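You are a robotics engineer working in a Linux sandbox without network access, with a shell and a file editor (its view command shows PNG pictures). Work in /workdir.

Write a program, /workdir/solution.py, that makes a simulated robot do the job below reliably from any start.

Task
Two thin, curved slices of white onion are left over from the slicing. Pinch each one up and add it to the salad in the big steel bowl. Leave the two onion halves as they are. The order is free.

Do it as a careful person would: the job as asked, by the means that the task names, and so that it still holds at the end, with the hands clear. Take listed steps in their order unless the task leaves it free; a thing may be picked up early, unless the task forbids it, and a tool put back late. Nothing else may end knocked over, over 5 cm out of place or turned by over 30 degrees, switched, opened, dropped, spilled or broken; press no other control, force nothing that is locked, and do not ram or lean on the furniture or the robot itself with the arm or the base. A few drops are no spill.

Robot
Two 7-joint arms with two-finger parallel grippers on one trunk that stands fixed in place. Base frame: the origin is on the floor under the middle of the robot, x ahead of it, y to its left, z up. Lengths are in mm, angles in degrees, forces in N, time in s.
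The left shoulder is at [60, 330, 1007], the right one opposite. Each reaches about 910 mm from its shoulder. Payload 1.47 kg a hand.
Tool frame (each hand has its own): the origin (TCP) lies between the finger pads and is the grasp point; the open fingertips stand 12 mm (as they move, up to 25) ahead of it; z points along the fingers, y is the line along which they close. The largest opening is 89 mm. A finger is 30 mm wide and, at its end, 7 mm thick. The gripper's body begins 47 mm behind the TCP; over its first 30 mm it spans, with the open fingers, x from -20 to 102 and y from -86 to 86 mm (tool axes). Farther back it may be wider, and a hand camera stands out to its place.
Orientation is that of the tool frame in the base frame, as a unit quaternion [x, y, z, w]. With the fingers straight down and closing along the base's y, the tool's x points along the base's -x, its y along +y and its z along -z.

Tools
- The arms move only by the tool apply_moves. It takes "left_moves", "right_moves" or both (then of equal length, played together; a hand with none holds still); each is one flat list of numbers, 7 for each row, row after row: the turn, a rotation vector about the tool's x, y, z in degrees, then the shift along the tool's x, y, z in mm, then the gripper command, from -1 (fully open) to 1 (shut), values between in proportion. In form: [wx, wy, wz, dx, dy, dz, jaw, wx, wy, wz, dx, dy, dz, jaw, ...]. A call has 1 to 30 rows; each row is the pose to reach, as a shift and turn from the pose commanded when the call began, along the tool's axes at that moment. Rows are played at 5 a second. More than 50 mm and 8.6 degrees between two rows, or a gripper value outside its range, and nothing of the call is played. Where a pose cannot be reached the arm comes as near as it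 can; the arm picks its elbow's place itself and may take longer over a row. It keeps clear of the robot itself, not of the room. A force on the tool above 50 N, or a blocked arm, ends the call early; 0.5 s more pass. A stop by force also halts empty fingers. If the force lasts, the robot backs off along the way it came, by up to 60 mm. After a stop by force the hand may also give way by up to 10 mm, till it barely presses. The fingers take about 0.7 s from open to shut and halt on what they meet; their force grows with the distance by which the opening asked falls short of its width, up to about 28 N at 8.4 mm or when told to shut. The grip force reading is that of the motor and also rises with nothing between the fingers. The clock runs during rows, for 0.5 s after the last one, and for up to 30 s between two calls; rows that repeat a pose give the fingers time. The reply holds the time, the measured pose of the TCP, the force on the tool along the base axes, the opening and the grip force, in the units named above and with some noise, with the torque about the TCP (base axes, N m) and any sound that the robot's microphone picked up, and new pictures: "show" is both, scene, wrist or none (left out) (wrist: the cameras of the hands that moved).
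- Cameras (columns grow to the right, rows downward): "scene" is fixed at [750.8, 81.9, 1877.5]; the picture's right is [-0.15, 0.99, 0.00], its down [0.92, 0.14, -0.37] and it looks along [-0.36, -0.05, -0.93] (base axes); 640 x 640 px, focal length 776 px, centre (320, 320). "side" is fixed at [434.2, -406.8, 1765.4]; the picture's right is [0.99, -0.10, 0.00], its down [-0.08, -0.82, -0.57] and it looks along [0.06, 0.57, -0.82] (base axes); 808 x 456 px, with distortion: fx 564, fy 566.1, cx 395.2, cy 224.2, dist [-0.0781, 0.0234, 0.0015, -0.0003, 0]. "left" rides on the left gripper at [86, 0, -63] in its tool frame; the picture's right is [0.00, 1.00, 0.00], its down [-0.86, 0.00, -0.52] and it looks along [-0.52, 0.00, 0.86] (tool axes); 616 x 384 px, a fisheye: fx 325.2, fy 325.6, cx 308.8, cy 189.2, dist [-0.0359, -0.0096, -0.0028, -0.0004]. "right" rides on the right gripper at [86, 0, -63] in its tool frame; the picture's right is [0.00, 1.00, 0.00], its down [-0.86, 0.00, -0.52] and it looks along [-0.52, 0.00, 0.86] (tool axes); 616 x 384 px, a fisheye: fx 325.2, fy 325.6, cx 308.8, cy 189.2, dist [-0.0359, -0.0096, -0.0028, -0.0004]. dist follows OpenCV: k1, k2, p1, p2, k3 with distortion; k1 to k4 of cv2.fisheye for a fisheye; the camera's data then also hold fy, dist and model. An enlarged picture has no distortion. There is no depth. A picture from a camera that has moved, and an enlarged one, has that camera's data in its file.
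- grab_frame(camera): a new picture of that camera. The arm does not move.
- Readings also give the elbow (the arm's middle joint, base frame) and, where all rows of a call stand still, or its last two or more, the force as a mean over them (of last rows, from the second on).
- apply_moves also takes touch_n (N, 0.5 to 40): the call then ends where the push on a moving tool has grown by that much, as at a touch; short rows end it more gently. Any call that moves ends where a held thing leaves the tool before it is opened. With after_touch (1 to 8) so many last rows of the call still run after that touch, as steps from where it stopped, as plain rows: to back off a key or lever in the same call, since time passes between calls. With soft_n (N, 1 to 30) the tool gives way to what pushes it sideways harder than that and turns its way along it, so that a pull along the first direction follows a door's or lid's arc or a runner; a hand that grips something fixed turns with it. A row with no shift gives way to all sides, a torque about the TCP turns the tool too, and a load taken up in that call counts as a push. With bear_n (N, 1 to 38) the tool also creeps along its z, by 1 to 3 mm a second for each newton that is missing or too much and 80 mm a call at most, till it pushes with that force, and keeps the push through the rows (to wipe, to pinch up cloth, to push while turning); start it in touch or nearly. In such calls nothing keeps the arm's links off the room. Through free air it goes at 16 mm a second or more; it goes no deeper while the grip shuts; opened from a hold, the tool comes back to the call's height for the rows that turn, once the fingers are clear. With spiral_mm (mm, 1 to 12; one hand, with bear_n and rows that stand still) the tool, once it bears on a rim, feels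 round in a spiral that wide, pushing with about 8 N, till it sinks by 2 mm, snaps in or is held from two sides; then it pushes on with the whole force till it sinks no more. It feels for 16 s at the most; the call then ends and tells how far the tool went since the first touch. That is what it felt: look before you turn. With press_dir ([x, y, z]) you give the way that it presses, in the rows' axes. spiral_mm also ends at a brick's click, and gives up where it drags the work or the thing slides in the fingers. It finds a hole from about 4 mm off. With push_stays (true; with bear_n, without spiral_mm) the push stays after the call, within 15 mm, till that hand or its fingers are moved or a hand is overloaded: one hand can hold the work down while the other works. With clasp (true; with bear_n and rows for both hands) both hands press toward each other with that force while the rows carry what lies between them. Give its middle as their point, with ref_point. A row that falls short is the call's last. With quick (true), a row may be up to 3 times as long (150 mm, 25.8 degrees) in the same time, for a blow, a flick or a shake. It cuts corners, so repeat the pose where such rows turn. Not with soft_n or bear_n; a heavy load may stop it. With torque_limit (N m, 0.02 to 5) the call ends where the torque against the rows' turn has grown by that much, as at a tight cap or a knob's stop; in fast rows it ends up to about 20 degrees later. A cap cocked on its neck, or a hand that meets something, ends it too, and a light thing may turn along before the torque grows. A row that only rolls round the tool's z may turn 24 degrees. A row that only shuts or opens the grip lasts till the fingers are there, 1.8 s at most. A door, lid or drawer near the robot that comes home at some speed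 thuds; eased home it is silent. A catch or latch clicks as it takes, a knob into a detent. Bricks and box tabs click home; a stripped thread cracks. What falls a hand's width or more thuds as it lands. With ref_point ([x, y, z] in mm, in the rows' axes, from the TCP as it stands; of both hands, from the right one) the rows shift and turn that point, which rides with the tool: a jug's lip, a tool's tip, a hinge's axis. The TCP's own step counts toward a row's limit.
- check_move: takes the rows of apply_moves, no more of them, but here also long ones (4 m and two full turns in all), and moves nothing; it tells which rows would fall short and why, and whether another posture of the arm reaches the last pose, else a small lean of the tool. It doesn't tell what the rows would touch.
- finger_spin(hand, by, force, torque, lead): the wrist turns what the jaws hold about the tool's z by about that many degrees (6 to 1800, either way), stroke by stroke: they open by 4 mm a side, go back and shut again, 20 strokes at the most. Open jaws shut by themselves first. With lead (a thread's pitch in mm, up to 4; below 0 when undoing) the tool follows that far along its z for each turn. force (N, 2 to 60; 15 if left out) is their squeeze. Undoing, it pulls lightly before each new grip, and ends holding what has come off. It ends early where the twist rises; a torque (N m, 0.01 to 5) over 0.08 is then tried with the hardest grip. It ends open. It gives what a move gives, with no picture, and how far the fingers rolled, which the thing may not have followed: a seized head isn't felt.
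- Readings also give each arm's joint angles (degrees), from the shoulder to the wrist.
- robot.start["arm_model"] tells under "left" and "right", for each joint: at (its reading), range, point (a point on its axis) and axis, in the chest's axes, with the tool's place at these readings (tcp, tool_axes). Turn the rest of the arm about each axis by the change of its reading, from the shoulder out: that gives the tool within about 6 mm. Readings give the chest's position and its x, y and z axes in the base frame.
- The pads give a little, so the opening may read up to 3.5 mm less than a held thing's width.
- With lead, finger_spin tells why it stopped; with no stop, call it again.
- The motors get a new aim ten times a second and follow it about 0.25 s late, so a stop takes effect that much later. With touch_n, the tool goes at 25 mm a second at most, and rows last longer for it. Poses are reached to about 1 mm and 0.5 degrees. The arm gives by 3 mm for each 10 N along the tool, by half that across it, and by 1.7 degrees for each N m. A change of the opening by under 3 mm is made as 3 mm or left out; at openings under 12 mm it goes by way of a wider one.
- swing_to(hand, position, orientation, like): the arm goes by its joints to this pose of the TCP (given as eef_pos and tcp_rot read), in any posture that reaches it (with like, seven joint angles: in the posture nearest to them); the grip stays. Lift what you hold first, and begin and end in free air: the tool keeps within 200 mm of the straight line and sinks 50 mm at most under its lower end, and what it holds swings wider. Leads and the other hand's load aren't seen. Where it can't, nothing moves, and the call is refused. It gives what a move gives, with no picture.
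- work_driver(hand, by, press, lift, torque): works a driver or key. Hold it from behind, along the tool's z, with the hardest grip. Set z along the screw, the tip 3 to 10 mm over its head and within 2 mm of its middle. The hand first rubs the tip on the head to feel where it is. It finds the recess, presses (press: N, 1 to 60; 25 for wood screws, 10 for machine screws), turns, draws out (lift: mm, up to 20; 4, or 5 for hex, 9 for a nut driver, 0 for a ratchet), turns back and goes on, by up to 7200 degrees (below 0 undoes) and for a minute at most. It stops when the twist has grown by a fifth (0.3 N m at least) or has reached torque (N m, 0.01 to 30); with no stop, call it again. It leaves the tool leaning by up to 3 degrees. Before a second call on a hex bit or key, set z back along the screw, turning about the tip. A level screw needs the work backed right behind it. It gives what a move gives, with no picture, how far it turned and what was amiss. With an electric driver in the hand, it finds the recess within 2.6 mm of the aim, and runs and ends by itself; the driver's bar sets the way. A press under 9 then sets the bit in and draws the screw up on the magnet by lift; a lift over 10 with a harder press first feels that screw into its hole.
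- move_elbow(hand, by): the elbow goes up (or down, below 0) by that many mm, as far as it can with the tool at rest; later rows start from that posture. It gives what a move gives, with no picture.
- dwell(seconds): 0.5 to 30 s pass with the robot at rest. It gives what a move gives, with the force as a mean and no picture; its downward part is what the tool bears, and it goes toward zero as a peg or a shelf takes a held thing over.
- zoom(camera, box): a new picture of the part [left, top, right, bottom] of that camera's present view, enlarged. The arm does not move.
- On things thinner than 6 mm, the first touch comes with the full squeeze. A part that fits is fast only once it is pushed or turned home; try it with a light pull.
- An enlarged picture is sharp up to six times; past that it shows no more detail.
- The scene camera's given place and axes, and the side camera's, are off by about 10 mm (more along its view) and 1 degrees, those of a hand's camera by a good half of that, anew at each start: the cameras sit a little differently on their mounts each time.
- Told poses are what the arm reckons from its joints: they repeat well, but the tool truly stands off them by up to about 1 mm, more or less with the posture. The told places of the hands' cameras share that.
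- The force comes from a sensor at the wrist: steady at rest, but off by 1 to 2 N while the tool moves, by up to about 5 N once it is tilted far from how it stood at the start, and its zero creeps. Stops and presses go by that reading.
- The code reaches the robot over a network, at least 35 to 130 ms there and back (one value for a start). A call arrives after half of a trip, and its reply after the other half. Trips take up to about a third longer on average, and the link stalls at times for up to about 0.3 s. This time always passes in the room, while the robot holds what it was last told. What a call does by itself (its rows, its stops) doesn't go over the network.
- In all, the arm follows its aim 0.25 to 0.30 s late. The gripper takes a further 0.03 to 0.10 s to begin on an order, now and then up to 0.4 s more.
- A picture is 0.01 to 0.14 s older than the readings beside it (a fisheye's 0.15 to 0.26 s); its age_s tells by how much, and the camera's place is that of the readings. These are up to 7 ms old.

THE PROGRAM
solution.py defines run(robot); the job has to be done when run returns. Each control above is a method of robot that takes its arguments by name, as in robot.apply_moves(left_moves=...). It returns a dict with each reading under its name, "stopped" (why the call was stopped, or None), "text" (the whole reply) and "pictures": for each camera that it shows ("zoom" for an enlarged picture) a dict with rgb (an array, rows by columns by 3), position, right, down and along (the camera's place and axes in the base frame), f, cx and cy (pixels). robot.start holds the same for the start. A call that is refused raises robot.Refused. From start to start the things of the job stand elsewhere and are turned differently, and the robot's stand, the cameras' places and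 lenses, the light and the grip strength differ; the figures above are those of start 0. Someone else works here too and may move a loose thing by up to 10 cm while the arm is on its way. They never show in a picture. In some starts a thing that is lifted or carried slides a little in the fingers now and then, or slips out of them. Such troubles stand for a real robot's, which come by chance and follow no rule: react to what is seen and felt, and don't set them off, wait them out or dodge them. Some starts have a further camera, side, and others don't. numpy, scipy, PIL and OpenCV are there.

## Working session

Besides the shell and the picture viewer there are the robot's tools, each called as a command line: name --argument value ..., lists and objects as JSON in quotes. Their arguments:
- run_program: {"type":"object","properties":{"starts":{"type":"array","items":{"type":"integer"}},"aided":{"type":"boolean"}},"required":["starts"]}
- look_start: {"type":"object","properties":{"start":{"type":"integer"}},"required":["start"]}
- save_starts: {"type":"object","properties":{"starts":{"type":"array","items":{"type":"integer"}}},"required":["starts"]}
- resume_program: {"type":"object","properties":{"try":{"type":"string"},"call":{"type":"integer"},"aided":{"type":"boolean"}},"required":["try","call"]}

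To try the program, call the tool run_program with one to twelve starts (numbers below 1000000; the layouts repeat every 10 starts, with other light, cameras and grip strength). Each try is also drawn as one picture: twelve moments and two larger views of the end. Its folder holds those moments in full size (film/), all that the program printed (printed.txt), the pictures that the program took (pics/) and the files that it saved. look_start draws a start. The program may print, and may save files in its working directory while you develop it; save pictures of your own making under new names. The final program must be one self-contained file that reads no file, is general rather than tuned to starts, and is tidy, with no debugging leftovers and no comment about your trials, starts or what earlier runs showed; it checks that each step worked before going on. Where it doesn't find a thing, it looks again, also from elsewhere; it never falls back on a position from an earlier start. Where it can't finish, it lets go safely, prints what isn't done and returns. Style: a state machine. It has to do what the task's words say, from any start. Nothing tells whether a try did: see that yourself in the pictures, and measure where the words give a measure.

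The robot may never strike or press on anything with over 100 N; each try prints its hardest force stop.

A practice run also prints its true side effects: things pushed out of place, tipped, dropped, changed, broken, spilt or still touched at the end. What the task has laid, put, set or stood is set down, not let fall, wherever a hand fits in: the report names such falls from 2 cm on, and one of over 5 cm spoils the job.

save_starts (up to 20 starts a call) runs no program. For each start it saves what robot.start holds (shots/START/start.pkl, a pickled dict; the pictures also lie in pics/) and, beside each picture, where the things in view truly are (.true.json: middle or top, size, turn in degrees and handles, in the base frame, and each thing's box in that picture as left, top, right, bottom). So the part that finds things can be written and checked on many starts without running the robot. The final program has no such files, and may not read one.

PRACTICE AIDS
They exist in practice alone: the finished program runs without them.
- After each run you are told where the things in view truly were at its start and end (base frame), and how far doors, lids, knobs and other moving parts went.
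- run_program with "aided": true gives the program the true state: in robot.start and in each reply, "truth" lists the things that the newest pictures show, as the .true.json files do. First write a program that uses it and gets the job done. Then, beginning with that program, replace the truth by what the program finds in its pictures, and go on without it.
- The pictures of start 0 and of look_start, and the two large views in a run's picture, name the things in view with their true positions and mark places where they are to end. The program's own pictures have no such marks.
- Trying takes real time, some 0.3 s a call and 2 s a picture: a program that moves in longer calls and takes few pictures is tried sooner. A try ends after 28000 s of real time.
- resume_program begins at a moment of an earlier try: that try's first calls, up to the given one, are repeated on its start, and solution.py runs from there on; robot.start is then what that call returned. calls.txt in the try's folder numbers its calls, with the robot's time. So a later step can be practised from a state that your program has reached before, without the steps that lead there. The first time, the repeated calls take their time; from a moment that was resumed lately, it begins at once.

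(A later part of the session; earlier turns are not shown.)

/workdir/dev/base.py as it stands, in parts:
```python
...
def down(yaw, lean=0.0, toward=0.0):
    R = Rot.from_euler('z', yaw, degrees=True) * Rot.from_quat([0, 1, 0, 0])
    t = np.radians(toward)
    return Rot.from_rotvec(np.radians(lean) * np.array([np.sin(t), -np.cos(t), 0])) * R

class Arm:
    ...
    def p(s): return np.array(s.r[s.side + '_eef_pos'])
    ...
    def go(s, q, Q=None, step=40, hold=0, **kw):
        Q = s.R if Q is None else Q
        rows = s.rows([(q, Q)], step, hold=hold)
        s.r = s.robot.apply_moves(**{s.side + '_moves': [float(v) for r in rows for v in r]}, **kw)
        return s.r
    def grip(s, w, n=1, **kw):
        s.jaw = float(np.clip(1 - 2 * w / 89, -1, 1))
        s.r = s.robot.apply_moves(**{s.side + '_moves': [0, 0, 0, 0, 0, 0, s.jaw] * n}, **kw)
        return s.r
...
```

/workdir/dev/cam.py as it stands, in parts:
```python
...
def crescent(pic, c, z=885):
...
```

run_program --starts '[1,3]' --aided true

```text
start 1: the program ran to its end; ended at 91 s after 68 calls; force stops 0; side effects: onion slice broken; cutting mat is still touched; picture: runs/004_start1/film.png
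truly, at the start (base frame, mm): slice of onion middle [690.0, -100.0, 883.0], turned -90.0 degrees; big steel salad bowl middle [467.0, 176.0, 929.0], turned 8.0 degrees; slice of onion middle [690.0, -20.0, 883.0], turned -90.0 degrees; slice of tomato middle [405.0, 157.0, 919.0], turned 10.0 degrees; strip of chilli middle [395.0, 197.0, 917.0], turned 13.0 degrees; strip of chilli middle [410.0, 189.0, 919.0], turned 17.0 degrees; slice of tomato middle [396.0, 163.0, 915.0], turned 10.0 degrees; strip of chilli middle [399.0, 203.0, 916.0], turned 16.0 degrees; strip of chilli middle [420.0, 156.0, 916.0], turned 24.0 degrees; strip of chilli middle [418.0, 198.0, 917.0], turned 1.0 degrees; strip of chilli middle [436.0, 193.0, 917.0], turned 9.0 degrees; strip of chilli middle [430.0, 166.0, 914.0], turned 6.0 degrees; slice of tomato middle [405.0, 195.0, 911.0], turned 5.0 degrees; slice of tomato middle [444.0, 142.0, 919.0], turned 9.0 degrees; strip of chilli middle [445.0, 192.0, 917.0], turned 19.0 degrees; slice of tomato middle [423.0, 165.0, 910.0], turned 8.0 degrees
truly, at the end (base frame, mm): slice of onion middle [691.0, -100.0, 883.0], turned -88.0 degrees; big steel salad bowl middle [467.0, 176.0, 929.0], turned 8.0 degrees; slice of onion middle [690.0, -20.0, 883.0], turned -90.0 degrees; half onion middle [784.0, -115.0, 895.0], turned -90.0 degrees; half onion middle [776.0, -24.0, 895.0], turned -90.0 degrees; red cutting mat middle [780.0, -14.0, 881.0], turned -92.0 degrees; pale blue saucer middle [705.0, -220.0, 891.0], turned -90.0 degrees; scrap of coriander leaf middle [777.0, 20.0, 882.0], turned -91.0 degrees; scrap of coriander leaf middle [679.0, 69.0, 883.0], turned -90.0 degrees; top drawer middle [589.0, -115.0, 764.0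], slid to 0.0 (shut 0.0, open 475.0); flake of onion skin middle [630.0, 73.0, 881.0], turned -90.0 degrees; strip of chilli middle [833.0, -218.0, 896.0], turned -88.0 degrees; scrap of coriander leaf middle [713.0, 102.0, 883.0], turned -90.0 degrees; strip of chilli middle [840.0, -221.0, 895.0], turned -89.0 degrees; lilac dish of chilli strips middle [834.0, -228.0, 890.0], turned -90.0 degrees; strip of chilli middle [857.0, -233.0, 901.0], turned -90.0 degrees
truly, parts that move: top drawer slides from 0 (shut) to 475 (open) mm: 0 at the start, 0 to 0 on the way, 0 at the end
[893.0, 897.0] [53.0, 36.0, 4.0]
   down 64.6 w 10.0 g 27.9 z 906.7 F [0.0, 0.1, 0.6] stopped in row 5 (right hand): the force on the tool changed by as much as was asked; the commanded pose now lies on the row's line, as far along as the tool got
   down 66.4 w 24.0 g 0.2 z 906.8 F [-0.1, -0.3, 0.3] stopped in row 2 (right hand): the force on the tool changed by as much as was asked; the commanded pose now lies on the row's line, as far along as the tool got
grip 9 68.0 w 8.8 g 18.8 z 906.8 F [0.0, -0.3, -0.2] None
   dwell 69.5 w 8.4 g 17.8 z 906.9 F [0.0, -0.1, -0.1] None
   lift 70.7 w 8.4 g 17.8 z 918.2 F [0.0, -0.1, 0.0] None
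      truth rel [-1.8  9.5 23.2] tilt 1 [893.0, 898.0] [53.0, 36.0, 4.0]
   down 72.5 w 8.4 g 17.1 z 906.5 F [0.1, -0.6, 0.3] stopped in row 5 (right hand): the force on the tool changed by as much as was asked; the commanded pose now lies on the row's line, as far along as the tool got
   down 75.0 w 23.6 g 0.0 z 906.7 F [0.1, -0.6, 0.3] stopped in row 2 (right hand): the force on the tool changed by as much as was asked; the commanded pose now lies on the row's line, as far along as the tool got
grip 8.5 76.0 w 9.2 g 0.3 z 906.7 F [0.0, -0.5, -0.2] None
   dwell 77.5 w 9.2 g 0.2 z 906.8 F [0.0, -0.5, -0.2] None
   lift 78.8 w 9.2 g 0.2 z 918.3 F [0.1, -0.1, -0.3] None
      truth rel [-2.7  9.7 23.3] tilt 0 [893.0, 897.0] [53.0, 36.0, 4.0]
   down 80.5 w 9.2 g 0.2 z 906.8 F [0.1, 0.0, 0.4] stopped in row 5 (right hand): the force on the tool changed by as much as was asked; the commanded pose now lies on the row's line, as far along as the tool got
   down 82.6 w 24.4 g 0.1 z 906.8 F [0.4, -0.2, 0.4] stopped in row 2 (right hand): the force on the tool changed by as much as was asked; the commanded pose now lies on the row's line, as far along as the tool got
grip 8 83.8 w 8.4 g 15.0 z 906.7 F [0.2, -0.4, -0.1] None
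   dwell 85.4 w 8.4 g 15.2 z 906.7 F [0.1, -0.4, -0.1] None
   lift 86.6 w 8.4 g 15.1 z 918.1 F [0.2, -0.3, -0.4] None
      truth rel [-1.7  9.3 23.1] tilt 1 [893.0, 897.0] [53.0, 36.0, 4.0]
   down 88.4 w 8.4 g 14.7 z 906.7 F [0.1, -0.5, 0.6] stopped in row 5 (right hand): the force on the tool changed by as much as was asked; the commanded pose now lies on the row's line, as far along as the tool got
   down 90.5 w 23.6 g 0.0 z 906.7 F [0.0, -0.5, 0.5] stopped in row 2 (right hand): the force on the tool changed by as much as was asked; the commanded pose now lies on the row's line, as far along as the tool got

start 3: the program ran to its end; ended at 88 s after 68 calls; force stops 0; side effects: cutting mat is still touched; picture: runs/004_start3/film.png
truly, at the start (base frame, mm): slice of onion middle [611.0, -217.0, 883.0], turned 108.0 degrees; big steel salad bowl middle [440.0, 70.0, 929.0], turned -90.0 degrees; slice of onion middle [661.0, -86.0, 883.0], turned -95.0 degrees; slice of tomato middle [365.0, 74.0, 921.0], turned -80.0 degrees; slice of tomato middle [409.0, 98.0, 919.0], turned -89.0 degrees; slice of tomato middle [430.0, 134.0, 919.0], turned -88.0 degrees; slice of tomato middle [374.0, 75.0, 916.0], turned -90.0 degrees; strip of chilli middle [427.0, 119.0, 916.0], turned -74.0 degrees; slice of tomato middle [406.0, 107.0, 911.0], turned -89.0 degrees; slice of tomato middle [441.0, 86.0, 918.0], turned -89.0 degrees; strip of chilli middle [436.0, 108.0, 914.0], turned -92.0 degrees; slice of tomato middle [437.0, 142.0, 915.0], turned -88.0 degrees; strip of chilli middle [461.0, 124.0, 919.0], turned -81.0 degrees; pinch of chopped herbs middle [373.0, 106.0, 915.0], turned -91.0 degrees; slice of tomato middle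 [395.0, 69.0, 910.0], turned -90.0 degrees; strip of chilli middle [459.0, 90.0, 917.0], turned -79.0 degrees
truly, at the end (base frame, mm): slice of onion middle [608.0, -216.0, 883.0], turned 100.0 degrees; big steel salad bowl middle [440.0, 70.0, 929.0], turned -90.0 degrees; slice of onion middle [662.0, -86.0, 883.0], turned -95.0 degrees; pale blue saucer middle [656.0, -320.0, 891.0], turned -91.0 degrees; half onion middle [735.0, -215.0, 895.0], turned -90.0 degrees; half onion middle [727.0, -124.0, 895.0], turned -90.0 degrees; red cutting mat middle [730.0, -114.0, 881.0], turned -92.0 degrees; strip of chilli middle [783.0, -318.0, 896.0], turned -88.0 degrees; flake of onion skin middle [580.0, -27.0, 881.0], turned -90.0 degrees; lilac dish of chilli strips middle [784.0, -327.0, 890.0], turned -90.0 degrees; strip of chilli middle [790.0, -320.0, 895.0], turned -89.0 degrees; strip of chilli middle [807.0, -333.0, 901.0], turned -90.0 degrees; strip of chilli middle [807.0, -337.0, 899.0], turned -91.0 degrees; scrap of coriander leaf middle [709.0, 4.0, 884.0], turned -90.0 degrees; scrap of coriander leaf middle [725.0, 1.0, 883.0], turned -90.0 degrees; grey-blue dish of lime juice middle [822.0, -380.0, 893.0], turned -90.0 degrees
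truly, parts that move: top drawer slides from 0 (shut) to 475 (open) mm: 0 at the start, 0 to 0 on the way, 0 at the end
 36.0, 4.0]
   down 61.8 w 10.9 g 14.0 z 906.8 F [0.0, -0.5, 0.4] stopped in row 6 (right hand): the force on the tool changed by as much as was asked; the commanded pose now lies on the row's line, as far along as the tool got
   down 63.9 w 24.1 g 0.0 z 906.8 F [0.2, -0.6, 0.5] stopped in row 2 (right hand): the force on the tool changed by as much as was asked; the commanded pose now lies on the row's line, as far along as the tool got
grip 9 65.3 w 10.9 g 6.4 z 906.9 F [-0.1, -0.4, 0.4] None
   dwell 66.9 w 10.9 g 6.7 z 906.9 F [0.0, -0.6, 0.2] None
   lift 68.1 w 10.9 g 6.3 z 919.0 F [-0.1, -0.7, -0.2] None
      truth rel [ -2.  -10.3  23. ] tilt 0 [894.0, 898.0] [53.0, 36.0, 4.0]
   down 70.0 w 10.6 g 15.7 z 906.9 F [-0.1, -0.6, 0.1] stopped in row 6 (right hand): the force on the tool changed by as much as was asked; the commanded pose now lies on the row's line, as far along as the tool got
   down 72.1 w 23.8 g 0.0 z 907.1 F [-0.5, -0.6, 0.3] stopped in row 2 (right hand): the force on the tool changed by as much as was asked; the commanded pose now lies on the row's line, as far along as the tool got
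grip 8.5 73.3 w 9.9 g 11.6 z 907.1 F [0.0, -0.5, -0.4] None
   dwell 74.8 w 9.9 g 11.6 z 907.1 F [0.0, -0.6, -0.1] None
   lift 76.0 w 9.9 g 11.3 z 918.6 F [-0.1, -0.7, -0.2] None
      truth rel [ -1.9 -10.5  23.7] tilt 0 [893.0, 897.0] [53.0, 36.0, 4.0]
   down 77.7 w 9.9 g 10.6 z 906.9 F [-0.1, -0.7, 0.6] stopped in row 5 (right hand): the force on the tool changed by as much as was asked; the commanded pose now lies on the row's line, as far along as the tool got
   down 79.8 w 23.8 g 0.0 z 906.9 F [-0.1, -0.5, 0.4] stopped in row 2 (right hand): the force on the tool changed by as much as was asked; the commanded pose now lies on the row's line, as far along as the tool got
grip 8 80.8 w 10.6 g 7.7 z 907.0 F [0.2, -0.4, 0.1] None
   dwell 82.4 w 10.6 g 7.7 z 907.0 F [-0.1, -0.4, 0.3] None
   lift 83.6 w 10.6 g 8.1 z 919.0 F [0.1, -0.5, -0.2] None
      truth rel [ -1.6 -10.5  23. ] tilt 1 [893.0, 898.0] [53.0, 36.0, 4.0]
   down 85.5 w 10.6 g 7.3 z 906.8 F [-0.1, -0.6, 0.3] stopped in row 6 (right hand): the force on the tool changed by as much as was asked; the commanded pose now lies on the row's line, as far along as the tool got
   down 87.5 w 24.1 g 0.1 z 906.8 F [0.1, -0.6, 0.3] stopped in row 2 (right hand): the force on the tool changed by as much as was asked; the commanded pose now lies on the row's line, as far along as the tool got
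```

```bash
cd /workdir; for d in $(ls -d runs/* | tail -2); do echo $d; cut -c1-130 $d/printed.txt; done
```

```text
runs/004_start1
air 12 11.6 w 12.0 g 0.0 z 999.8 F [-0.3, -0.4, -0.3] None
air 11 13.6 w 10.8 g 0.0 z 999.8 F [-0.3, -0.1, -0.2] None
air 10 16.0 w 9.6 g 0.0 z 999.8 F [-0.2, -0.2, -0.3] None
air 9 18.2 w 9.6 g 0.1 z 999.8 F [-0.2, 0.1, -0.2] None
air 8 20.4 w 8.8 g 0.0 z 999.8 F [-0.3, -0.2, -0.1] None
air 16 22.5 w 16.1 g 0.2 z 999.8 F [-0.3, -0.1, -0.2] None
air 15 23.4 w 16.1 g 0.0 z 999.8 F [-0.4, 0.0, -0.3] None
air 14 24.7 w 12.8 g 0.0 z 999.8 F [-0.2, -0.1, -0.2] None
air 13 25.5 w 12.8 g 0.1 z 999.8 F [-0.2, -0.1, -0.3] None
air 12 26.3 w 12.8 g 0.1 z 999.8 F [-0.2, -0.3, -0.4] None
air 11 27.7 w 10.8 g 0.0 z 999.8 F [-0.2, 0.0, -0.4] None
air 10 29.0 w 10.0 g 0.2 z 999.8 F [-0.3, 0.1, -0.3] None
air 9 29.8 w 10.0 g 0.0 z 999.8 F [-0.4, -0.3, -0.3] None
air 8 31.1 w 7.9 g 0.1 z 999.8 F [-0.2, -0.1, -0.3] None
touch 35.7 w 30.0 g 0.2 z 906.4 F [-0.4, -0.1, 0.5] stopped in row 9 (right hand): the force on the tool changed by as much as was
grip 12 36.9 w 12.4 g 0.6 z 906.6 F [-0.1, -0.2, 0.7] None
   dwell 38.5 w 12.4 g 0.1 z 906.6 F [-0.2, 0.0, 0.8] None
   lift 39.7 w 12.4 g 0.2 z 918.4 F [-0.1, -0.2, -0.1] None
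      truth rel [-1.5  9.6 23.4] tilt 0 [893.0, 897.0] [53.0, 36.0, 4.0]
   down 41.6 w 12.4 g 0.4 z 907.0 F [-0.1, -0.3, 0.6] stopped in row 6 (right hand): the force on the tool changed by as much as w
   down 43.7 w 24.4 g 0.1 z 906.5 F [-0.4, 0.1, 0.6] stopped in row 2 (right hand): the force on the tool changed by as much as wa
grip 11 44.7 w 12.0 g 1.9 z 906.7 F [-0.1, -0.2, 0.4] None
   dwell 46.3 w 12.0 g 1.5 z 906.6 F [-0.3, -0.1, 0.4] None
   lift 47.5 w 12.0 g 1.7 z 918.8 F [0.1, 0.0, -0.4] None
      truth rel [-1.8  9.5 23.8] tilt 0 [893.0, 897.0] [53.0, 36.0, 4.0]
   down 49.4 w 10.3 g 27.9 z 906.7 F [0.2, -0.1, 0.3] stopped in row 6 (right hand): the force on the tool changed by as much as w
   down 51.3 w 23.6 g 0.0 z 906.7 F [-0.1, -0.4, 0.4] stopped in row 2 (right hand): the force on the tool changed by as much as w
grip 10 52.3 w 10.8 g 2.6 z 906.8 F [0.2, -0.3, 0.2] None
   dwell 53.9 w 10.8 g 2.5 z 906.8 F [0.2, -0.3, 0.0] None
   lift 55.1 w 10.8 g 2.9 z 918.5 F [0.1, -0.1, -0.4] None
      truth rel [-2.3  9.3 23.5] tilt 0 [893.0, 897.0] [53.0, 36.0, 4.0]
   down 57.0 w 10.8 g 2.9 z 906.6 F [0.2, -0.2, 0.3] stopped in row 6 (right hand): the force on the tool changed by as much as wa
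   down 59.0 w 23.6 g 0.2 z 906.7 F [-0.3, 0.3, 0.4] stopped in row 2 (right hand): the force on the tool changed by as much as wa
grip 9.5 60.0 w 10.8 g 3.2 z 906.7 F [0.0, -0.1, 0.2] None
   dwell 61.6 w 10.8 g 2.8 z 906.7 F [0.0, 0.0, 0.0] None
   lift 62.8 w 10.8 g 3.2 z 918.1 F [-0.1, -0.2, -0.2] None
      truth rel [-1.6 10.1 23.1] tilt 0 [893.0, 897.0] [53.0, 36.0, 4.0]
   down 64.6 w 10.0 g 27.9 z 906.7 F [0.0, 0.1, 0.6] stopped in row 5 (right hand): the force on the tool changed by as much as wa
   down 66.4 w 24.0 g 0.2 z 906.8 F [-0.1, -0.3, 0.3] stopped in row 2 (right hand): the force on the tool changed by as much as w
grip 9 68.0 w 8.8 g 18.8 z 906.8 F [0.0, -0.3, -0.2] None
   dwell 69.5 w 8.4 g 17.8 z 906.9 F [0.0, -0.1, -0.1] None
   lift 70.7 w 8.4 g 17.8 z 918.2 F [0.0, -0.1, 0.0] None
      truth rel [-1.8  9.5 23.2] tilt 1 [893.0, 898.0] [53.0, 36.0, 4.0]
   down 72.5 w 8.4 g 17.1 z 906.5 F [0.1, -0.6, 0.3] stopped in row 5 (right hand): the force on the tool changed by as much as wa
   down 75.0 w 23.6 g 0.0 z 906.7 F [0.1, -0.6, 0.3] stopped in row 2 (right hand): the force on the tool changed by as much as wa
grip 8.5 76.0 w 9.2 g 0.3 z 906.7 F [0.0, -0.5, -0.2] None
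   dwell 77.5 w 9.2 g 0.2 z 906.8 F [0.0, -0.5, -0.2] None
   lift 78.8 w 9.2 g 0.2 z 918.3 F [0.1, -0.1, -0.3] None
      truth rel [-2.7  9.7 23.3] tilt 0 [893.0, 897.0] [53.0, 36.0, 4.0]
   down 80.5 w 9.2 g 0.2 z 906.8 F [0.1, 0.0, 0.4] stopped in row 5 (right hand): the force on the tool changed by as much as was 
   down 82.6 w 24.4 g 0.1 z 906.8 F [0.4, -0.2, 0.4] stopped in row 2 (right hand): the force on the tool changed by as much as wa
grip 8 83.8 w 8.4 g 15.0 z 906.7 F [0.2, -0.4, -0.1] None
   dwell 85.4 w 8.4 g 15.2 z 906.7 F [0.1, -0.4, -0.1] None
   lift 86.6 w 8.4 g 15.1 z 918.1 F [0.2, -0.3, -0.4] None
      truth rel [-1.7  9.3 23.1] tilt 1 [893.0, 897.0] [53.0, 36.0, 4.0]
   down 88.4 w 8.4 g 14.7 z 906.7 F [0.1, -0.5, 0.6] stopped in row 5 (right hand): the force on the tool changed by as much as wa
   down 90.5 w 23.6 g 0.0 z 906.7 F [0.0, -0.5, 0.5] stopped in row 2 (right hand): the force on the tool changed by as much as wa
runs/004_start3
air 12 10.4 w 11.9 g 0.0 z 1000.6 F [-0.1, 0.1, 0.0] None
air 11 12.4 w 10.9 g 0.0 z 1000.6 F [0.0, 0.1, 0.1] None
air 10 14.4 w 9.9 g 0.0 z 1000.6 F [0.0, -0.1, 0.1] None
air 9 16.6 w 9.6 g 0.1 z 1000.6 F [-0.1, -0.3, 0.0] None
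air 8 18.6 w 7.6 g 0.1 z 1000.6 F [-0.2, 0.0, 0.2] None
air 16 20.6 w 16.5 g 0.1 z 1000.6 F [0.0, -0.2, 0.1] None
air 15 21.4 w 16.5 g 0.0 z 1000.6 F [0.0, 0.1, 0.0] None
air 14 22.7 w 13.5 g 0.1 z 1000.6 F [-0.1, -0.2, 0.1] None
air 13 23.5 w 13.5 g 0.1 z 1000.6 F [-0.1, 0.0, 0.3] None
air 12 24.3 w 13.5 g 0.1 z 1000.6 F [0.0, -0.1, 0.2] None
air 11 25.7 w 10.6 g 0.0 z 1000.6 F [-0.1, 0.1, 0.0] None
air 10 26.5 w 10.6 g 0.1 z 1000.6 F [0.0, -0.1, -0.1] None
air 9 27.8 w 7.9 g 0.0 z 1000.6 F [0.1, -0.2, 0.0] None
air 8 28.6 w 7.9 g 0.1 z 1000.6 F [0.0, -0.3, 0.2] None
touch 33.2 w 30.0 g 0.1 z 906.8 F [0.0, -0.4, 0.7] stopped in row 9 (right hand): the force on the tool changed by as much as was 
grip 12 34.2 w 11.9 g 0.0 z 907.0 F [0.2, -0.4, 0.8] None
   dwell 35.8 w 11.9 g 0.1 z 907.0 F [0.2, -0.4, 0.6] None
   lift 37.0 w 11.9 g 0.0 z 918.2 F [0.0, -0.5, -0.2] None
      truth rel [ -0.6 -11.2  35.2] tilt 0 [881.0, 885.0] [53.0, 36.0, 4.0]
   down 38.7 w 11.9 g 0.0 z 907.0 F [0.1, -0.7, 0.8] stopped in row 5 (right hand): the force on the tool changed by as much as wa
   down 40.7 w 24.1 g 0.0 z 907.1 F [0.1, -0.6, 0.0] stopped in row 2 (right hand): the force on the tool changed by as much as wa
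grip 11 41.7 w 11.6 g 0.5 z 907.1 F [0.1, -0.5, -0.1] None
   dwell 43.2 w 11.6 g 0.7 z 907.1 F [0.2, -0.5, 0.1] None
   lift 44.4 w 11.6 g 0.8 z 918.9 F [0.2, -0.5, 0.0] None
      truth rel [ -2.2 -10.5  23.8] tilt 0 [893.0, 897.0] [53.0, 36.0, 4.0]
   down 46.4 w 11.6 g 0.7 z 906.9 F [0.1, -0.9, 0.7] stopped in row 6 (right hand): the force on the tool changed by as much as wa
   down 48.5 w 24.4 g 0.1 z 906.8 F [0.1, -0.4, 0.5] stopped in row 2 (right hand): the force on the tool changed by as much as wa
grip 10 49.5 w 10.9 g 5.3 z 907.0 F [0.0, -0.5, 0.4] None
   dwell 51.1 w 10.9 g 4.8 z 906.9 F [0.1, -0.5, 0.3] None
   lift 52.3 w 10.9 g 4.7 z 918.5 F [0.2, -0.6, -0.1] None
      truth rel [ -1.9 -10.9  23.5] tilt 0 [893.0, 897.0] [53.0, 36.0, 4.0]
   down 54.0 w 10.9 g 4.3 z 906.8 F [0.1, -0.5, 0.2] stopped in row 5 (right hand): the force on the tool changed by as much as wa
   down 56.2 w 23.8 g 0.0 z 907.1 F [0.2, -0.8, 0.7] stopped in row 2 (right hand): the force on the tool changed by as much as wa
grip 9.5 57.2 w 11.2 g 4.3 z 907.0 F [0.2, -0.6, 0.0] None
   dwell 58.7 w 11.2 g 4.3 z 907.1 F [0.2, -0.6, 0.1] None
   lift 59.9 w 11.2 g 4.0 z 918.9 F [0.1, -0.5, -0.2] None
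      truth rel [ -1.5 -10.3  22.9] tilt 0 [894.0, 898.0] [53.0, 36.0, 4.0]
   down 61.8 w 10.9 g 14.0 z 906.8 F [0.0, -0.5, 0.4] stopped in row 6 (right hand): the force on the tool changed by as much as w
   down 63.9 w 24.1 g 0.0 z 906.8 F [0.2, -0.6, 0.5] stopped in row 2 (right hand): the force on the tool changed by as much as wa
grip 9 65.3 w 10.9 g 6.4 z 906.9 F [-0.1, -0.4, 0.4] None
   dwell 66.9 w 10.9 g 6.7 z 906.9 F [0.0, -0.6, 0.2] None
   lift 68.1 w 10.9 g 6.3 z 919.0 F [-0.1, -0.7, -0.2] None
      truth rel [ -2.  -10.3  23. ] tilt 0 [894.0, 898.0] [53.0, 36.0, 4.0]
   down 70.0 w 10.6 g 15.7 z 906.9 F [-0.1, -0.6, 0.1] stopped in row 6 (right hand): the force on the tool changed by as much as 
   down 72.1 w 23.8 g 0.0 z 907.1 F [-0.5, -0.6, 0.3] stopped in row 2 (right hand): the force on the tool changed by as much as w
grip 8.5 73.3 w 9.9 g 11.6 z 907.1 F [0.0, -0.5, -0.4] None
   dwell 74.8 w 9.9 g 11.6 z 907.1 F [0.0, -0.6, -0.1] None
   lift 76.0 w 9.9 g 11.3 z 918.6 F [-0.1, -0.7, -0.2] None
      truth rel [ -1.9 -10.5  23.7] tilt 0 [893.0, 897.0] [53.0, 36.0, 4.0]
   down 77.7 w 9.9 g 10.6 z 906.9 F [-0.1, -0.7, 0.6] stopped in row 5 (right hand): the force on the tool changed by as much as w
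   down 79.8 w 23.8 g 0.0 z 906.9 F [-0.1, -0.5, 0.4] stopped in row 2 (right hand): the force on the tool changed by as much as w
grip 8 80.8 w 10.6 g 7.7 z 907.0 F [0.2, -0.4, 0.1] None
   dwell 82.4 w 10.6 g 7.7 z 907.0 F [-0.1, -0.4, 0.3] None
   lift 83.6 w 10.6 g 8.1 z 919.0 F [0.1, -0.5, -0.2] None
      truth rel [ -1.6 -10.5  23. ] tilt 1 [893.0, 898.0] [53.0, 36.0, 4.0]
   down 85.5 w 10.6 g 7.3 z 906.8 F [-0.1, -0.6, 0.3] stopped in row 6 (right hand): the force on the tool changed by as much as w
   down 87.5 w 24.1 g 0.1 z 906.8 F [0.1, -0.6, 0.3] stopped in row 2 (right hand): the force on the tool changed by as much as wa
```

```bash
cd /workdir; cat > dev/e4.py <<'E'
def run(robot):
    L, A = Arm(robot, 'left'), Arm(robot, 'right')
    T = robot.start['truth']
    sl = sorted([t['centre'] for t in T if t['name'] == 'slice of onion'], key=lambda c: c[1])
    c = sl[0]
    def gs(tag): print(tag, A.r['time_s'], 'w', A.r['right_width'], 'g', A.r['right_grip_force'], 'z', A.p[2], 'Fz', A.r['right_force'][2], 'STOP' if A.r['stopped'] else '')
    def rel(dz, n=1, **kw):
        A.r = robot.apply_moves(right_moves=[v for i in range(1, n + 1) for v in (0, 0, 0, 0, 0, -dz * i / n, A.jaw)], **kw)
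    A.go([c[0] - 50, c[1], 1050], down(0)); A.go([c[0] - 50, c[1], 1000], down(0), hold=1, show='wrist')
    mu, u, v, s, t = crescent(A.r['pictures']['right'], c)
    g = mu + 2 * v
    yaw = (np.degrees(np.arctan2(u[1], u[0])) - 10) % 180 + 10 - 180
    A.go([g[0] - 20, g[1], 1000], down(yaw))
    A.grip(30)
    A.go([g[0], g[1], 925], down(yaw), hold=1)
    A.go([g[0], g[1], 898], down(yaw), step=3, touch_n=2.5); gs('touch')
    rel(1.2); gs('raised')
    for w in (11, 10, 9.5, 9, 10, 9.5, 9, 10, 9.5, 9, 10, 9.5, 9):
        A.grip(w); gs(f'grip {w}')
        A.grip(24)
    A.grip(9.5); gs('grip 9.5')
    rel(20, 2); gs('lift')
    rel(-10, 4, touch_n=2.0); gs('touch_n in air')
    rel(10, 4, touch_n=2.0); gs('touch_n in air')
    rel(-10, 4); gs('plain in air')
    rel(-10, 4); gs('plain to the mat')
    for i in range(6):
        rel(-0.6); gs('plain deeper')
    rel(20, 2); gs('lift')
    rel(-18, 4); A.grip(24); rel(30, 2)
E
cat dev/base.py dev/cam.py dev/e4.py > solution.py
```

```text
(no output)
```

run_program --starts '[1,3,4]' --aided true

```text
start 1: the program ran to its end; ended at 60 s after 49 calls; force stops 0; side effects: onion slice broken; picture: runs/005_start1/film.png
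truly, at the start (base frame, mm): slice of onion middle [690.0, -100.0, 883.0], turned -90.0 degrees; big steel salad bowl middle [467.0, 176.0, 929.0], turned 8.0 degrees; slice of onion middle [690.0, -20.0, 883.0], turned -90.0 degrees; slice of tomato middle [405.0, 157.0, 919.0], turned 10.0 degrees; strip of chilli middle [395.0, 197.0, 917.0], turned 13.0 degrees; strip of chilli middle [410.0, 189.0, 919.0], turned 17.0 degrees; slice of tomato middle [396.0, 163.0, 915.0], turned 10.0 degrees; strip of chilli middle [399.0, 203.0, 916.0], turned 16.0 degrees; strip of chilli middle [420.0, 156.0, 916.0], turned 24.0 degrees; strip of chilli middle [418.0, 198.0, 917.0], turned 1.0 degrees; strip of chilli middle [436.0, 193.0, 917.0], turned 9.0 degrees; strip of chilli middle [430.0, 166.0, 914.0], turned 6.0 degrees; slice of tomato middle [405.0, 195.0, 911.0], turned 5.0 degrees; slice of tomato middle [444.0, 142.0, 919.0], turned 9.0 degrees; strip of chilli middle [445.0, 192.0, 917.0], turned 19.0 degrees; slice of tomato middle [423.0, 165.0, 910.0], turned 8.0 degrees
truly, at the end (base frame, mm): slice of onion middle [690.0, -99.0, 883.0], turned -88.0 degrees; big steel salad bowl middle [467.0, 176.0, 929.0], turned 8.0 degrees; slice of onion middle [690.0, -20.0, 883.0], turned -90.0 degrees; half onion middle [783.0, -115.0, 895.0], turned -90.0 degrees; half onion middle [776.0, -24.0, 895.0], turned -90.0 degrees; red cutting mat middle [779.0, -13.0, 881.0], turned -92.0 degrees; pale blue saucer middle [706.0, -221.0, 891.0], turned -90.0 degrees; scrap of coriander leaf middle [777.0, 20.0, 882.0], turned -90.0 degrees; scrap of coriander leaf middle [678.0, 70.0, 883.0], turned -90.0 degrees; scrap of coriander leaf middle [786.0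, 39.0, 883.0], turned -90.0 degrees; flake of onion skin middle [630.0, 73.0, 881.0], turned -90.0 degrees; top drawer middle [589.0, -115.0, 764.0], slid to 0.0 (shut 0.0, open 475.0); strip of chilli middle [833.0, -218.0, 896.0], turned -88.0 degrees; scrap of coriander leaf middle [713.0, 102.0, 883.0], turned -90.0 degrees; strip of chilli middle [840.0, -221.0, 895.0], turned -89.0 degrees; lilac dish of chilli strips middle [834.0, -228.0, 890.0], turned -90.0 degrees
truly, parts that move: top drawer slides from 0 (shut) to 475 (open) mm: 0 at the start, 0 to 0 on the way, 0 at the end
touch 14.3 w 29.5 g 0.0 z 906.6 Fz 0.6 STOP
raised 15.1 w 30.0 g 0.0 z 907.3 Fz -0.1 
grip 11 16.1 w 12.0 g 2.9 z 907.6 Fz 0.3 
grip 10 18.1 w 11.5 g 4.9 z 907.6 Fz 0.1 
grip 9.5 20.1 w 11.5 g 6.2 z 907.6 Fz 0.0 
grip 9 22.1 w 11.2 g 7.6 z 907.5 Fz -0.1 
grip 10 24.1 w 11.5 g 4.3 z 907.6 Fz -0.1 
grip 9.5 26.1 w 11.5 g 6.6 z 907.5 Fz 0.0 
grip 9 28.1 w 11.5 g 7.7 z 907.6 Fz 0.1 
grip 10 30.2 w 11.5 g 3.6 z 907.6 Fz 0.1 
grip 9.5 32.2 w 11.5 g 5.8 z 907.6 Fz 0.2 
grip 9 34.2 w 11.5 g 7.8 z 907.6 Fz 0.1 
grip 10 36.2 w 11.5 g 4.5 z 907.6 Fz 0.2 
grip 9.5 38.2 w 11.5 g 5.9 z 907.6 Fz 0.2 
grip 9 40.2 w 11.5 g 7.7 z 907.5 Fz 0.1 
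grip 9.5 42.6 w 11.5 g 4.6 z 907.6 Fz 0.1 
lift 43.6 w 11.5 g 4.1 z 927.3 Fz -0.1 
touch_n in air 45.0 w 11.5 g 4.2 z 917.4 Fz -0.2 
touch_n in air 46.5 w 11.5 g 3.5 z 927.7 Fz -0.4 
plain in air 47.9 w 11.5 g 4.1 z 917.4 Fz 0.1 
plain to the mat 49.3 w 11.5 g 4.3 z 907.4 Fz 0.3 
plain deeper 50.1 w 11.5 g 3.7 z 907.4 Fz 0.2 
plain deeper 50.9 w 11.5 g 4.2 z 907.4 Fz 1.8 
plain deeper 51.7 w 11.5 g 3.8 z 907.2 Fz 2.0 
plain deeper 53.0 w 10.3 g 16.1 z 906.6 Fz 2.6 
plain deeper 54.5 w 10.0 g 4.0 z 906.6 Fz 1.5 STOP
plain deeper 55.3 w 10.0 g 4.1 z 906.6 Fz 1.6 
lift 56.3 w 10.0 g 4.4 z 925.6 Fz -0.3

start 3: the program ran to its end; ended at 60 s after 49 calls; force stops 0; side effects: onion slice broken; picture: runs/005_start3/film.png
truly, at the start (base frame, mm): slice of onion middle [611.0, -217.0, 883.0], turned 108.0 degrees; big steel salad bowl middle [440.0, 70.0, 929.0], turned -90.0 degrees; slice of onion middle [661.0, -86.0, 883.0], turned -95.0 degrees; slice of tomato middle [365.0, 74.0, 921.0], turned -80.0 degrees; slice of tomato middle [409.0, 98.0, 919.0], turned -89.0 degrees; slice of tomato middle [430.0, 134.0, 919.0], turned -88.0 degrees; slice of tomato middle [374.0, 75.0, 916.0], turned -90.0 degrees; strip of chilli middle [427.0, 119.0, 916.0], turned -74.0 degrees; slice of tomato middle [406.0, 107.0, 911.0], turned -89.0 degrees; slice of tomato middle [441.0, 86.0, 918.0], turned -89.0 degrees; strip of chilli middle [436.0, 108.0, 914.0], turned -92.0 degrees; slice of tomato middle [437.0, 142.0, 915.0], turned -88.0 degrees; strip of chilli middle [461.0, 124.0, 919.0], turned -81.0 degrees; pinch of chopped herbs middle [373.0, 106.0, 915.0], turned -91.0 degrees; slice of tomato middle [395.0, 69.0, 910.0], turned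 -90.0 degrees; strip of chilli middle [459.0, 90.0, 917.0], turned -79.0 degrees
truly, at the end (base frame, mm): slice of onion middle [609.0, -215.0, 883.0], turned 102.0 degrees; big steel salad bowl middle [440.0, 70.0, 929.0], turned -90.0 degrees; slice of onion middle [662.0, -86.0, 883.0], turned -95.0 degrees; pale blue saucer middle [656.0, -320.0, 891.0], turned -91.0 degrees; half onion middle [735.0, -215.0, 895.0], turned -90.0 degrees; half onion middle [727.0, -124.0, 895.0], turned -90.0 degrees; red cutting mat middle [731.0, -114.0, 881.0], turned -92.0 degrees; scrap of coriander leaf middle [729.0, -80.0, 882.0], turned -90.0 degrees; strip of chilli middle [783.0, -318.0, 896.0], turned -88.0 degrees; flake of onion skin middle [580.0, -27.0, 881.0], turned -90.0 degrees; strip of chilli middle [790.0, -320.0, 895.0], turned -89.0 degrees; lilac dish of chilli strips middle [784.0, -327.0, 890.0], turned -90.0 degrees; strip of chilli middle [807.0, -333.0, 901.0], turned -90.0 degrees; strip of chilli middle [807.0, -337.0, 899.0], turned -91.0 degrees; scrap of coriander leaf middle [710.0, 4.0, 884.0], turned -90.0 degrees; scrap of coriander leaf middle [726.0, 1.0, 883.0], turned -90.0 degrees
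truly, parts that move: top drawer slides from 0 (shut) to 475 (open) mm: 0 at the start, 0 to 0 on the way, 0 at the end
touch 12.9 w 30.0 g 0.1 z 906.7 Fz 0.6 STOP
raised 13.7 w 30.0 g 0.0 z 907.8 Fz 0.3 
grip 11 14.7 w 11.6 g 2.5 z 907.9 Fz 0.2 
grip 10 16.7 w 11.6 g 5.3 z 907.9 Fz 0.2 
grip 9.5 18.7 w 11.2 g 9.1 z 907.9 Fz 0.0 
grip 9 21.2 w 11.2 g 10.3 z 907.9 Fz 0.2 
grip 10 23.2 w 11.6 g 5.4 z 907.9 Fz 0.2 
grip 9.5 25.4 w 11.2 g 8.7 z 907.9 Fz 0.0 
grip 9 27.4 w 11.2 g 10.7 z 907.9 Fz 0.0 
grip 10 29.4 w 11.6 g 5.3 z 907.9 Fz 0.1 
grip 9.5 31.6 w 11.2 g 9.1 z 908.0 Fz 0.1 
grip 9 33.6 w 11.2 g 10.2 z 908.0 Fz 0.0 
grip 10 35.6 w 11.6 g 4.1 z 908.0 Fz 0.0 
grip 9.5 38.2 w 11.2 g 9.0 z 908.0 Fz -0.1 
grip 9 40.7 w 11.2 g 10.1 z 908.0 Fz 0.0 
grip 9.5 42.8 w 11.2 g 5.3 z 908.0 Fz 0.1 
lift 43.8 w 11.2 g 5.3 z 927.7 Fz -0.2 
touch_n in air 45.1 w 11.2 g 5.1 z 917.8 Fz 0.0 
touch_n in air 46.5 w 11.2 g 6.1 z 927.9 Fz -0.2 
plain in air 48.0 w 11.2 g 5.6 z 917.5 Fz 0.1 
plain to the mat 49.4 w 11.2 g 5.0 z 907.8 Fz 0.7 
plain deeper 50.1 w 11.2 g 5.9 z 907.8 Fz 0.4 
plain deeper 51.0 w 11.2 g 5.1 z 907.8 Fz 2.3 
plain deeper 51.8 w 11.2 g 5.0 z 907.8 Fz 2.7 
plain deeper 52.5 w 11.2 g 4.8 z 907.0 Fz 2.9 
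plain deeper 53.9 w 10.9 g 16.6 z 906.7 Fz 3.8 
plain deeper 55.7 w 12.5 g 0.1 z 906.8 Fz 1.3 STOP
lift 56.7 w 9.9 g 1.8 z 926.7 Fz -0.2

start 4: the program ran to its end; ended at 59 s after 49 calls; force stops 0; side effects: onion slice broken; picture: runs/005_start4/film.png
truly, at the start (base frame, mm): slice of onion middle [619.0, -209.0, 883.0], turned -110.0 degrees; big steel salad bowl middle [440.0, 70.0, 929.0], turned -90.0 degrees; slice of onion middle [623.0, -74.0, 883.0], turned 112.0 degrees; slice of tomato middle [365.0, 74.0, 921.0], turned -80.0 degrees; slice of tomato middle [409.0, 97.0, 919.0], turned -89.0 degrees; slice of tomato middle [374.0, 75.0, 916.0], turned -90.0 degrees; slice of tomato middle [441.0, 86.0, 918.0], turned -89.0 degrees; strip of chilli middle [427.0, 119.0, 916.0], turned -74.0 degrees; slice of tomato middle [395.0, 69.0, 910.0], turned -90.0 degrees; slice of tomato middle [415.0, 29.0, 917.0], turned -91.0 degrees; slice of tomato middle [387.0, -8.0, 926.0], turned -90.0 degrees; slice of tomato middle [430.0, 134.0, 919.0], turned -88.0 degrees; strip of chilli middle [365.0, 24.0, 918.0], turned -78.0 degrees; slice of tomato middle [406.0, 107.0, 911.0], turned -89.0 degrees; strip of chilli middle [436.0, 108.0, 914.0], turned -92.0 degrees; pinch of chopped herbs middle [363.0, 60.0, 917.0], turned -88.0 degrees
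truly, at the end (base frame, mm): slice of onion middle [629.0, -216.0, 883.0], turned -98.0 degrees; big steel salad bowl middle [440.0, 70.0, 929.0], turned -90.0 degrees; slice of onion middle [625.0, -78.0, 883.0], turned 113.0 degrees; half onion middle [737.0, -218.0, 895.0], turned -89.0 degrees; half onion middle [728.0, -127.0, 895.0], turned -89.0 degrees; pale blue saucer middle [657.0, -323.0, 891.0], turned -94.0 degrees; red cutting mat middle [732.0, -117.0, 881.0], turned -91.0 degrees; scrap of coriander leaf middle [729.0, -83.0, 882.0], turned -90.0 degrees; scrap of coriander leaf middle [630.0, -35.0, 883.0], turned -90.0 degrees; flake of onion skin middle [580.0, -27.0, 881.0], turned -90.0 degrees; bit of coriander stalk middle [681.0, -13.0, 882.0], turned -89.0 degrees; strip of chilli middle [783.0, -318.0, 896.0], turned -88.0 degrees; scrap of coriander leaf middle [665.0, -2.0, 883.0], turned -89.0 degrees; strip of chilli middle [790.0, -321.0, 895.0], turned -89.0 degrees; lilac dish of chilli strips middle [784.0, -328.0, 890.0], turned -90.0 degrees; scrap of coriander leaf middle [710.0, 1.0, 884.0], turned -90.0 degrees
touch 14.4 w 30.0 g 0.0 z 906.3 Fz 0.8 STOP
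raised 15.2 w 30.0 g 0.0 z 907.6 Fz 0.3 
grip 11 16.4 w 11.5 g 1.5 z 907.8 Fz 0.4 
grip 10 18.5 w 10.4 g 23.4 z 907.8 Fz 0.4 
grip 9.5 20.5 w 10.1 g 2.7 z 907.8 Fz 0.2 
grip 9 23.4 w 9.2 g 2.8 z 907.8 Fz 0.2 STOP
grip 10 25.4 w 10.1 g 0.1 z 907.8 Fz 0.3 
grip 9.5 27.3 w 10.1 g 0.2 z 907.8 Fz 0.4 
grip 9 29.3 w 9.2 g 2.5 z 907.8 Fz 0.4 
grip 10 31.3 w 10.1 g 0.0 z 907.8 Fz 0.3 
grip 9.5 33.2 w 10.1 g 0.0 z 907.8 Fz 0.3 
grip 9 35.2 w 9.2 g 2.0 z 907.8 Fz 0.3 
grip 10 37.2 w 10.1 g 0.1 z 907.8 Fz 0.3 
grip 9.5 39.2 w 10.1 g 0.1 z 907.8 Fz 0.4 
grip 9 41.4 w 9.2 g 1.7 z 907.8 Fz 0.3 
grip 9.5 43.3 w 10.1 g 0.0 z 907.8 Fz 0.3 
lift 44.3 w 10.1 g 0.0 z 927.7 Fz 0.0 
touch_n in air 45.7 w 10.1 g 0.1 z 917.1 Fz 0.3 
touch_n in air 47.2 w 10.1 g 0.0 z 927.9 Fz 0.1 
plain in air 48.6 w 10.1 g 0.0 z 917.1 Fz 0.3 
plain to the mat 49.9 w 10.1 g 0.0 z 907.6 Fz 0.3 
plain deeper 50.7 w 10.1 g 0.1 z 907.1 Fz 0.3 
plain deeper 51.5 w 10.1 g 0.0 z 906.6 Fz 1.3 
plain deeper 52.3 w 10.1 g 0.1 z 906.6 Fz 1.5 
plain deeper 53.1 w 10.1 g 0.1 z 906.5 Fz 2.8 
plain deeper 53.9 w 10.1 g 0.1 z 906.5 Fz 4.5 
plain deeper 54.7 w 10.1 g 0.1 z 906.5 Fz 4.5 
lift 55.6 w 10.1 g 0.1 z 924.2 Fz 0.1
```

```bash
cd /workdir; paste $(for d in $(ls -d runs/* | tail -3); do echo $d/printed.txt; done) | column -t -s$'\t'
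```

```text
bash: column: command not found
```

View /workdir/runs/005_start4/film.png

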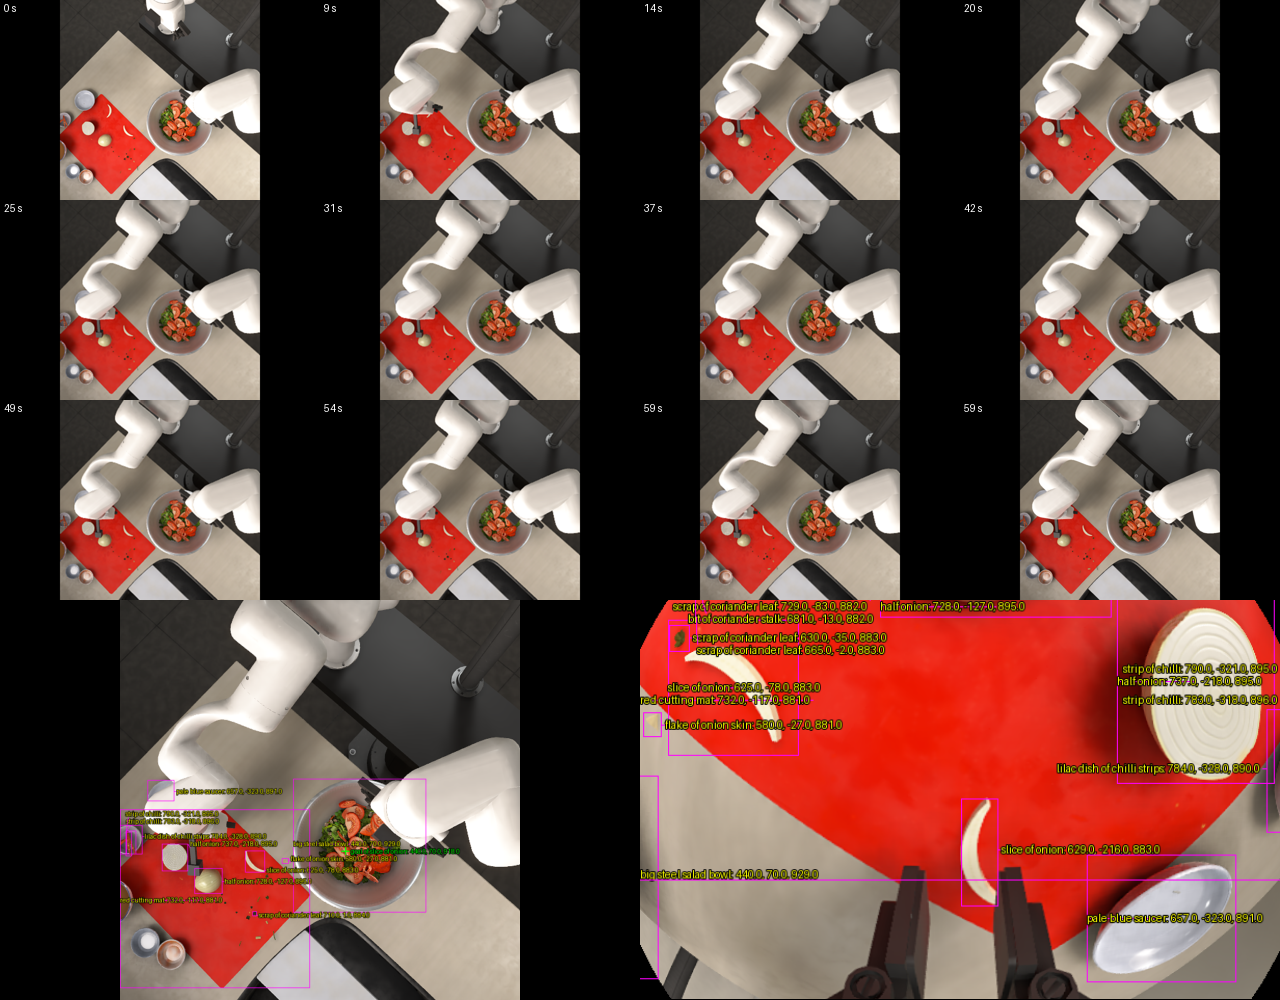

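```bash
cd /workdir; cat runs/005_start4/calls.txt | head -22; ls runs/005_start4/film
```

```text
1 3.4 s apply_moves
2 4.6 s apply_moves
3 8.8 s apply_moves
4 11.0 s apply_moves
5 12.2 s apply_moves
6 14.4 s apply_moves
7 15.2 s apply_moves
8 16.4 s apply_moves
9 17.4 s apply_moves
10 18.5 s apply_moves
11 19.5 s apply_moves
12 20.5 s apply_moves
13 21.5 s apply_moves
14 23.4 s apply_moves
15 24.4 s apply_moves
16 25.4 s apply_moves
17 26.4 s apply_moves
18 27.3 s apply_moves
19 28.3 s apply_moves
20 29.3 s apply_moves
21 30.3 s apply_moves
22 31.3 s apply_moves
00_0s.png
01_9s.png
02_14s.png
03_20s.png
04_25s.png
05_31s.png
06_37s.png
07_42s.png
08_49s.png
09_54s.png
10_59s.png
11_59s.png
```

```bash
cd /workdir; cat > dev/e5.py <<'E'
def run(robot):
    L, A = Arm(robot, 'left'), Arm(robot, 'right')
    T = robot.start['truth']
    sl = sorted([t['centre'] for t in T if t['name'] == 'slice of onion'], key=lambda c: c[1])
    c = sl[0]
    def gs(tag):
        r = A.r
        print(tag, r['time_s'], 'w', r['right_width'], 'g', r['right_grip_force'], A.p, r['right_force'], r['stopped'] or '', [l for l in r['text'].split('\n') if 'sound' in l or 'hear' in l])
        print('      ', [(t['centre'], t['yaw'], t['tilt'], t['foot_top_z']) for t in r.get('truth', []) if 'mat' in t['name'].split() or (t['name'] == 'slice of onion' and t['centre'][1] < -150)])
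    def rel(dz, n=1, **kw):
        A.r = robot.apply_moves(right_moves=[v for i in range(1, n + 1) for v in (0, 0, 0, 0, 0, -dz * i / n, A.jaw)], **kw)
    A.go([c[0] - 50, c[1], 1050], down(0)); A.go([c[0] - 50, c[1], 1000], down(0), hold=1, show='wrist')
    mu, u, v, s, t = crescent(A.r['pictures']['right'], c)
    g = mu + 2 * v
    yaw = (np.degrees(np.arctan2(u[1], u[0])) - 10) % 180 + 10 - 180
    A.go([g[0] - 20, g[1], 1000], down(yaw))
    A.grip(30)
    A.go([g[0], g[1], 925], down(yaw), hold=1, show='wrist'); gs('hover')
    A.go([g[0], g[1], 898], down(yaw), step=3, touch_n=2.5, show='wrist'); gs('touch')
    rel(1.2, show='wrist'); gs('raised')
    for w in (11, 10, 9.5, 9, 10):
        A.grip(w, show='wrist'); gs(f'grip {w}')
        A.grip(24, show='wrist'); gs('open')
E
cat dev/base.py dev/cam.py dev/e5.py > solution.py
```

```text
(no output)
```

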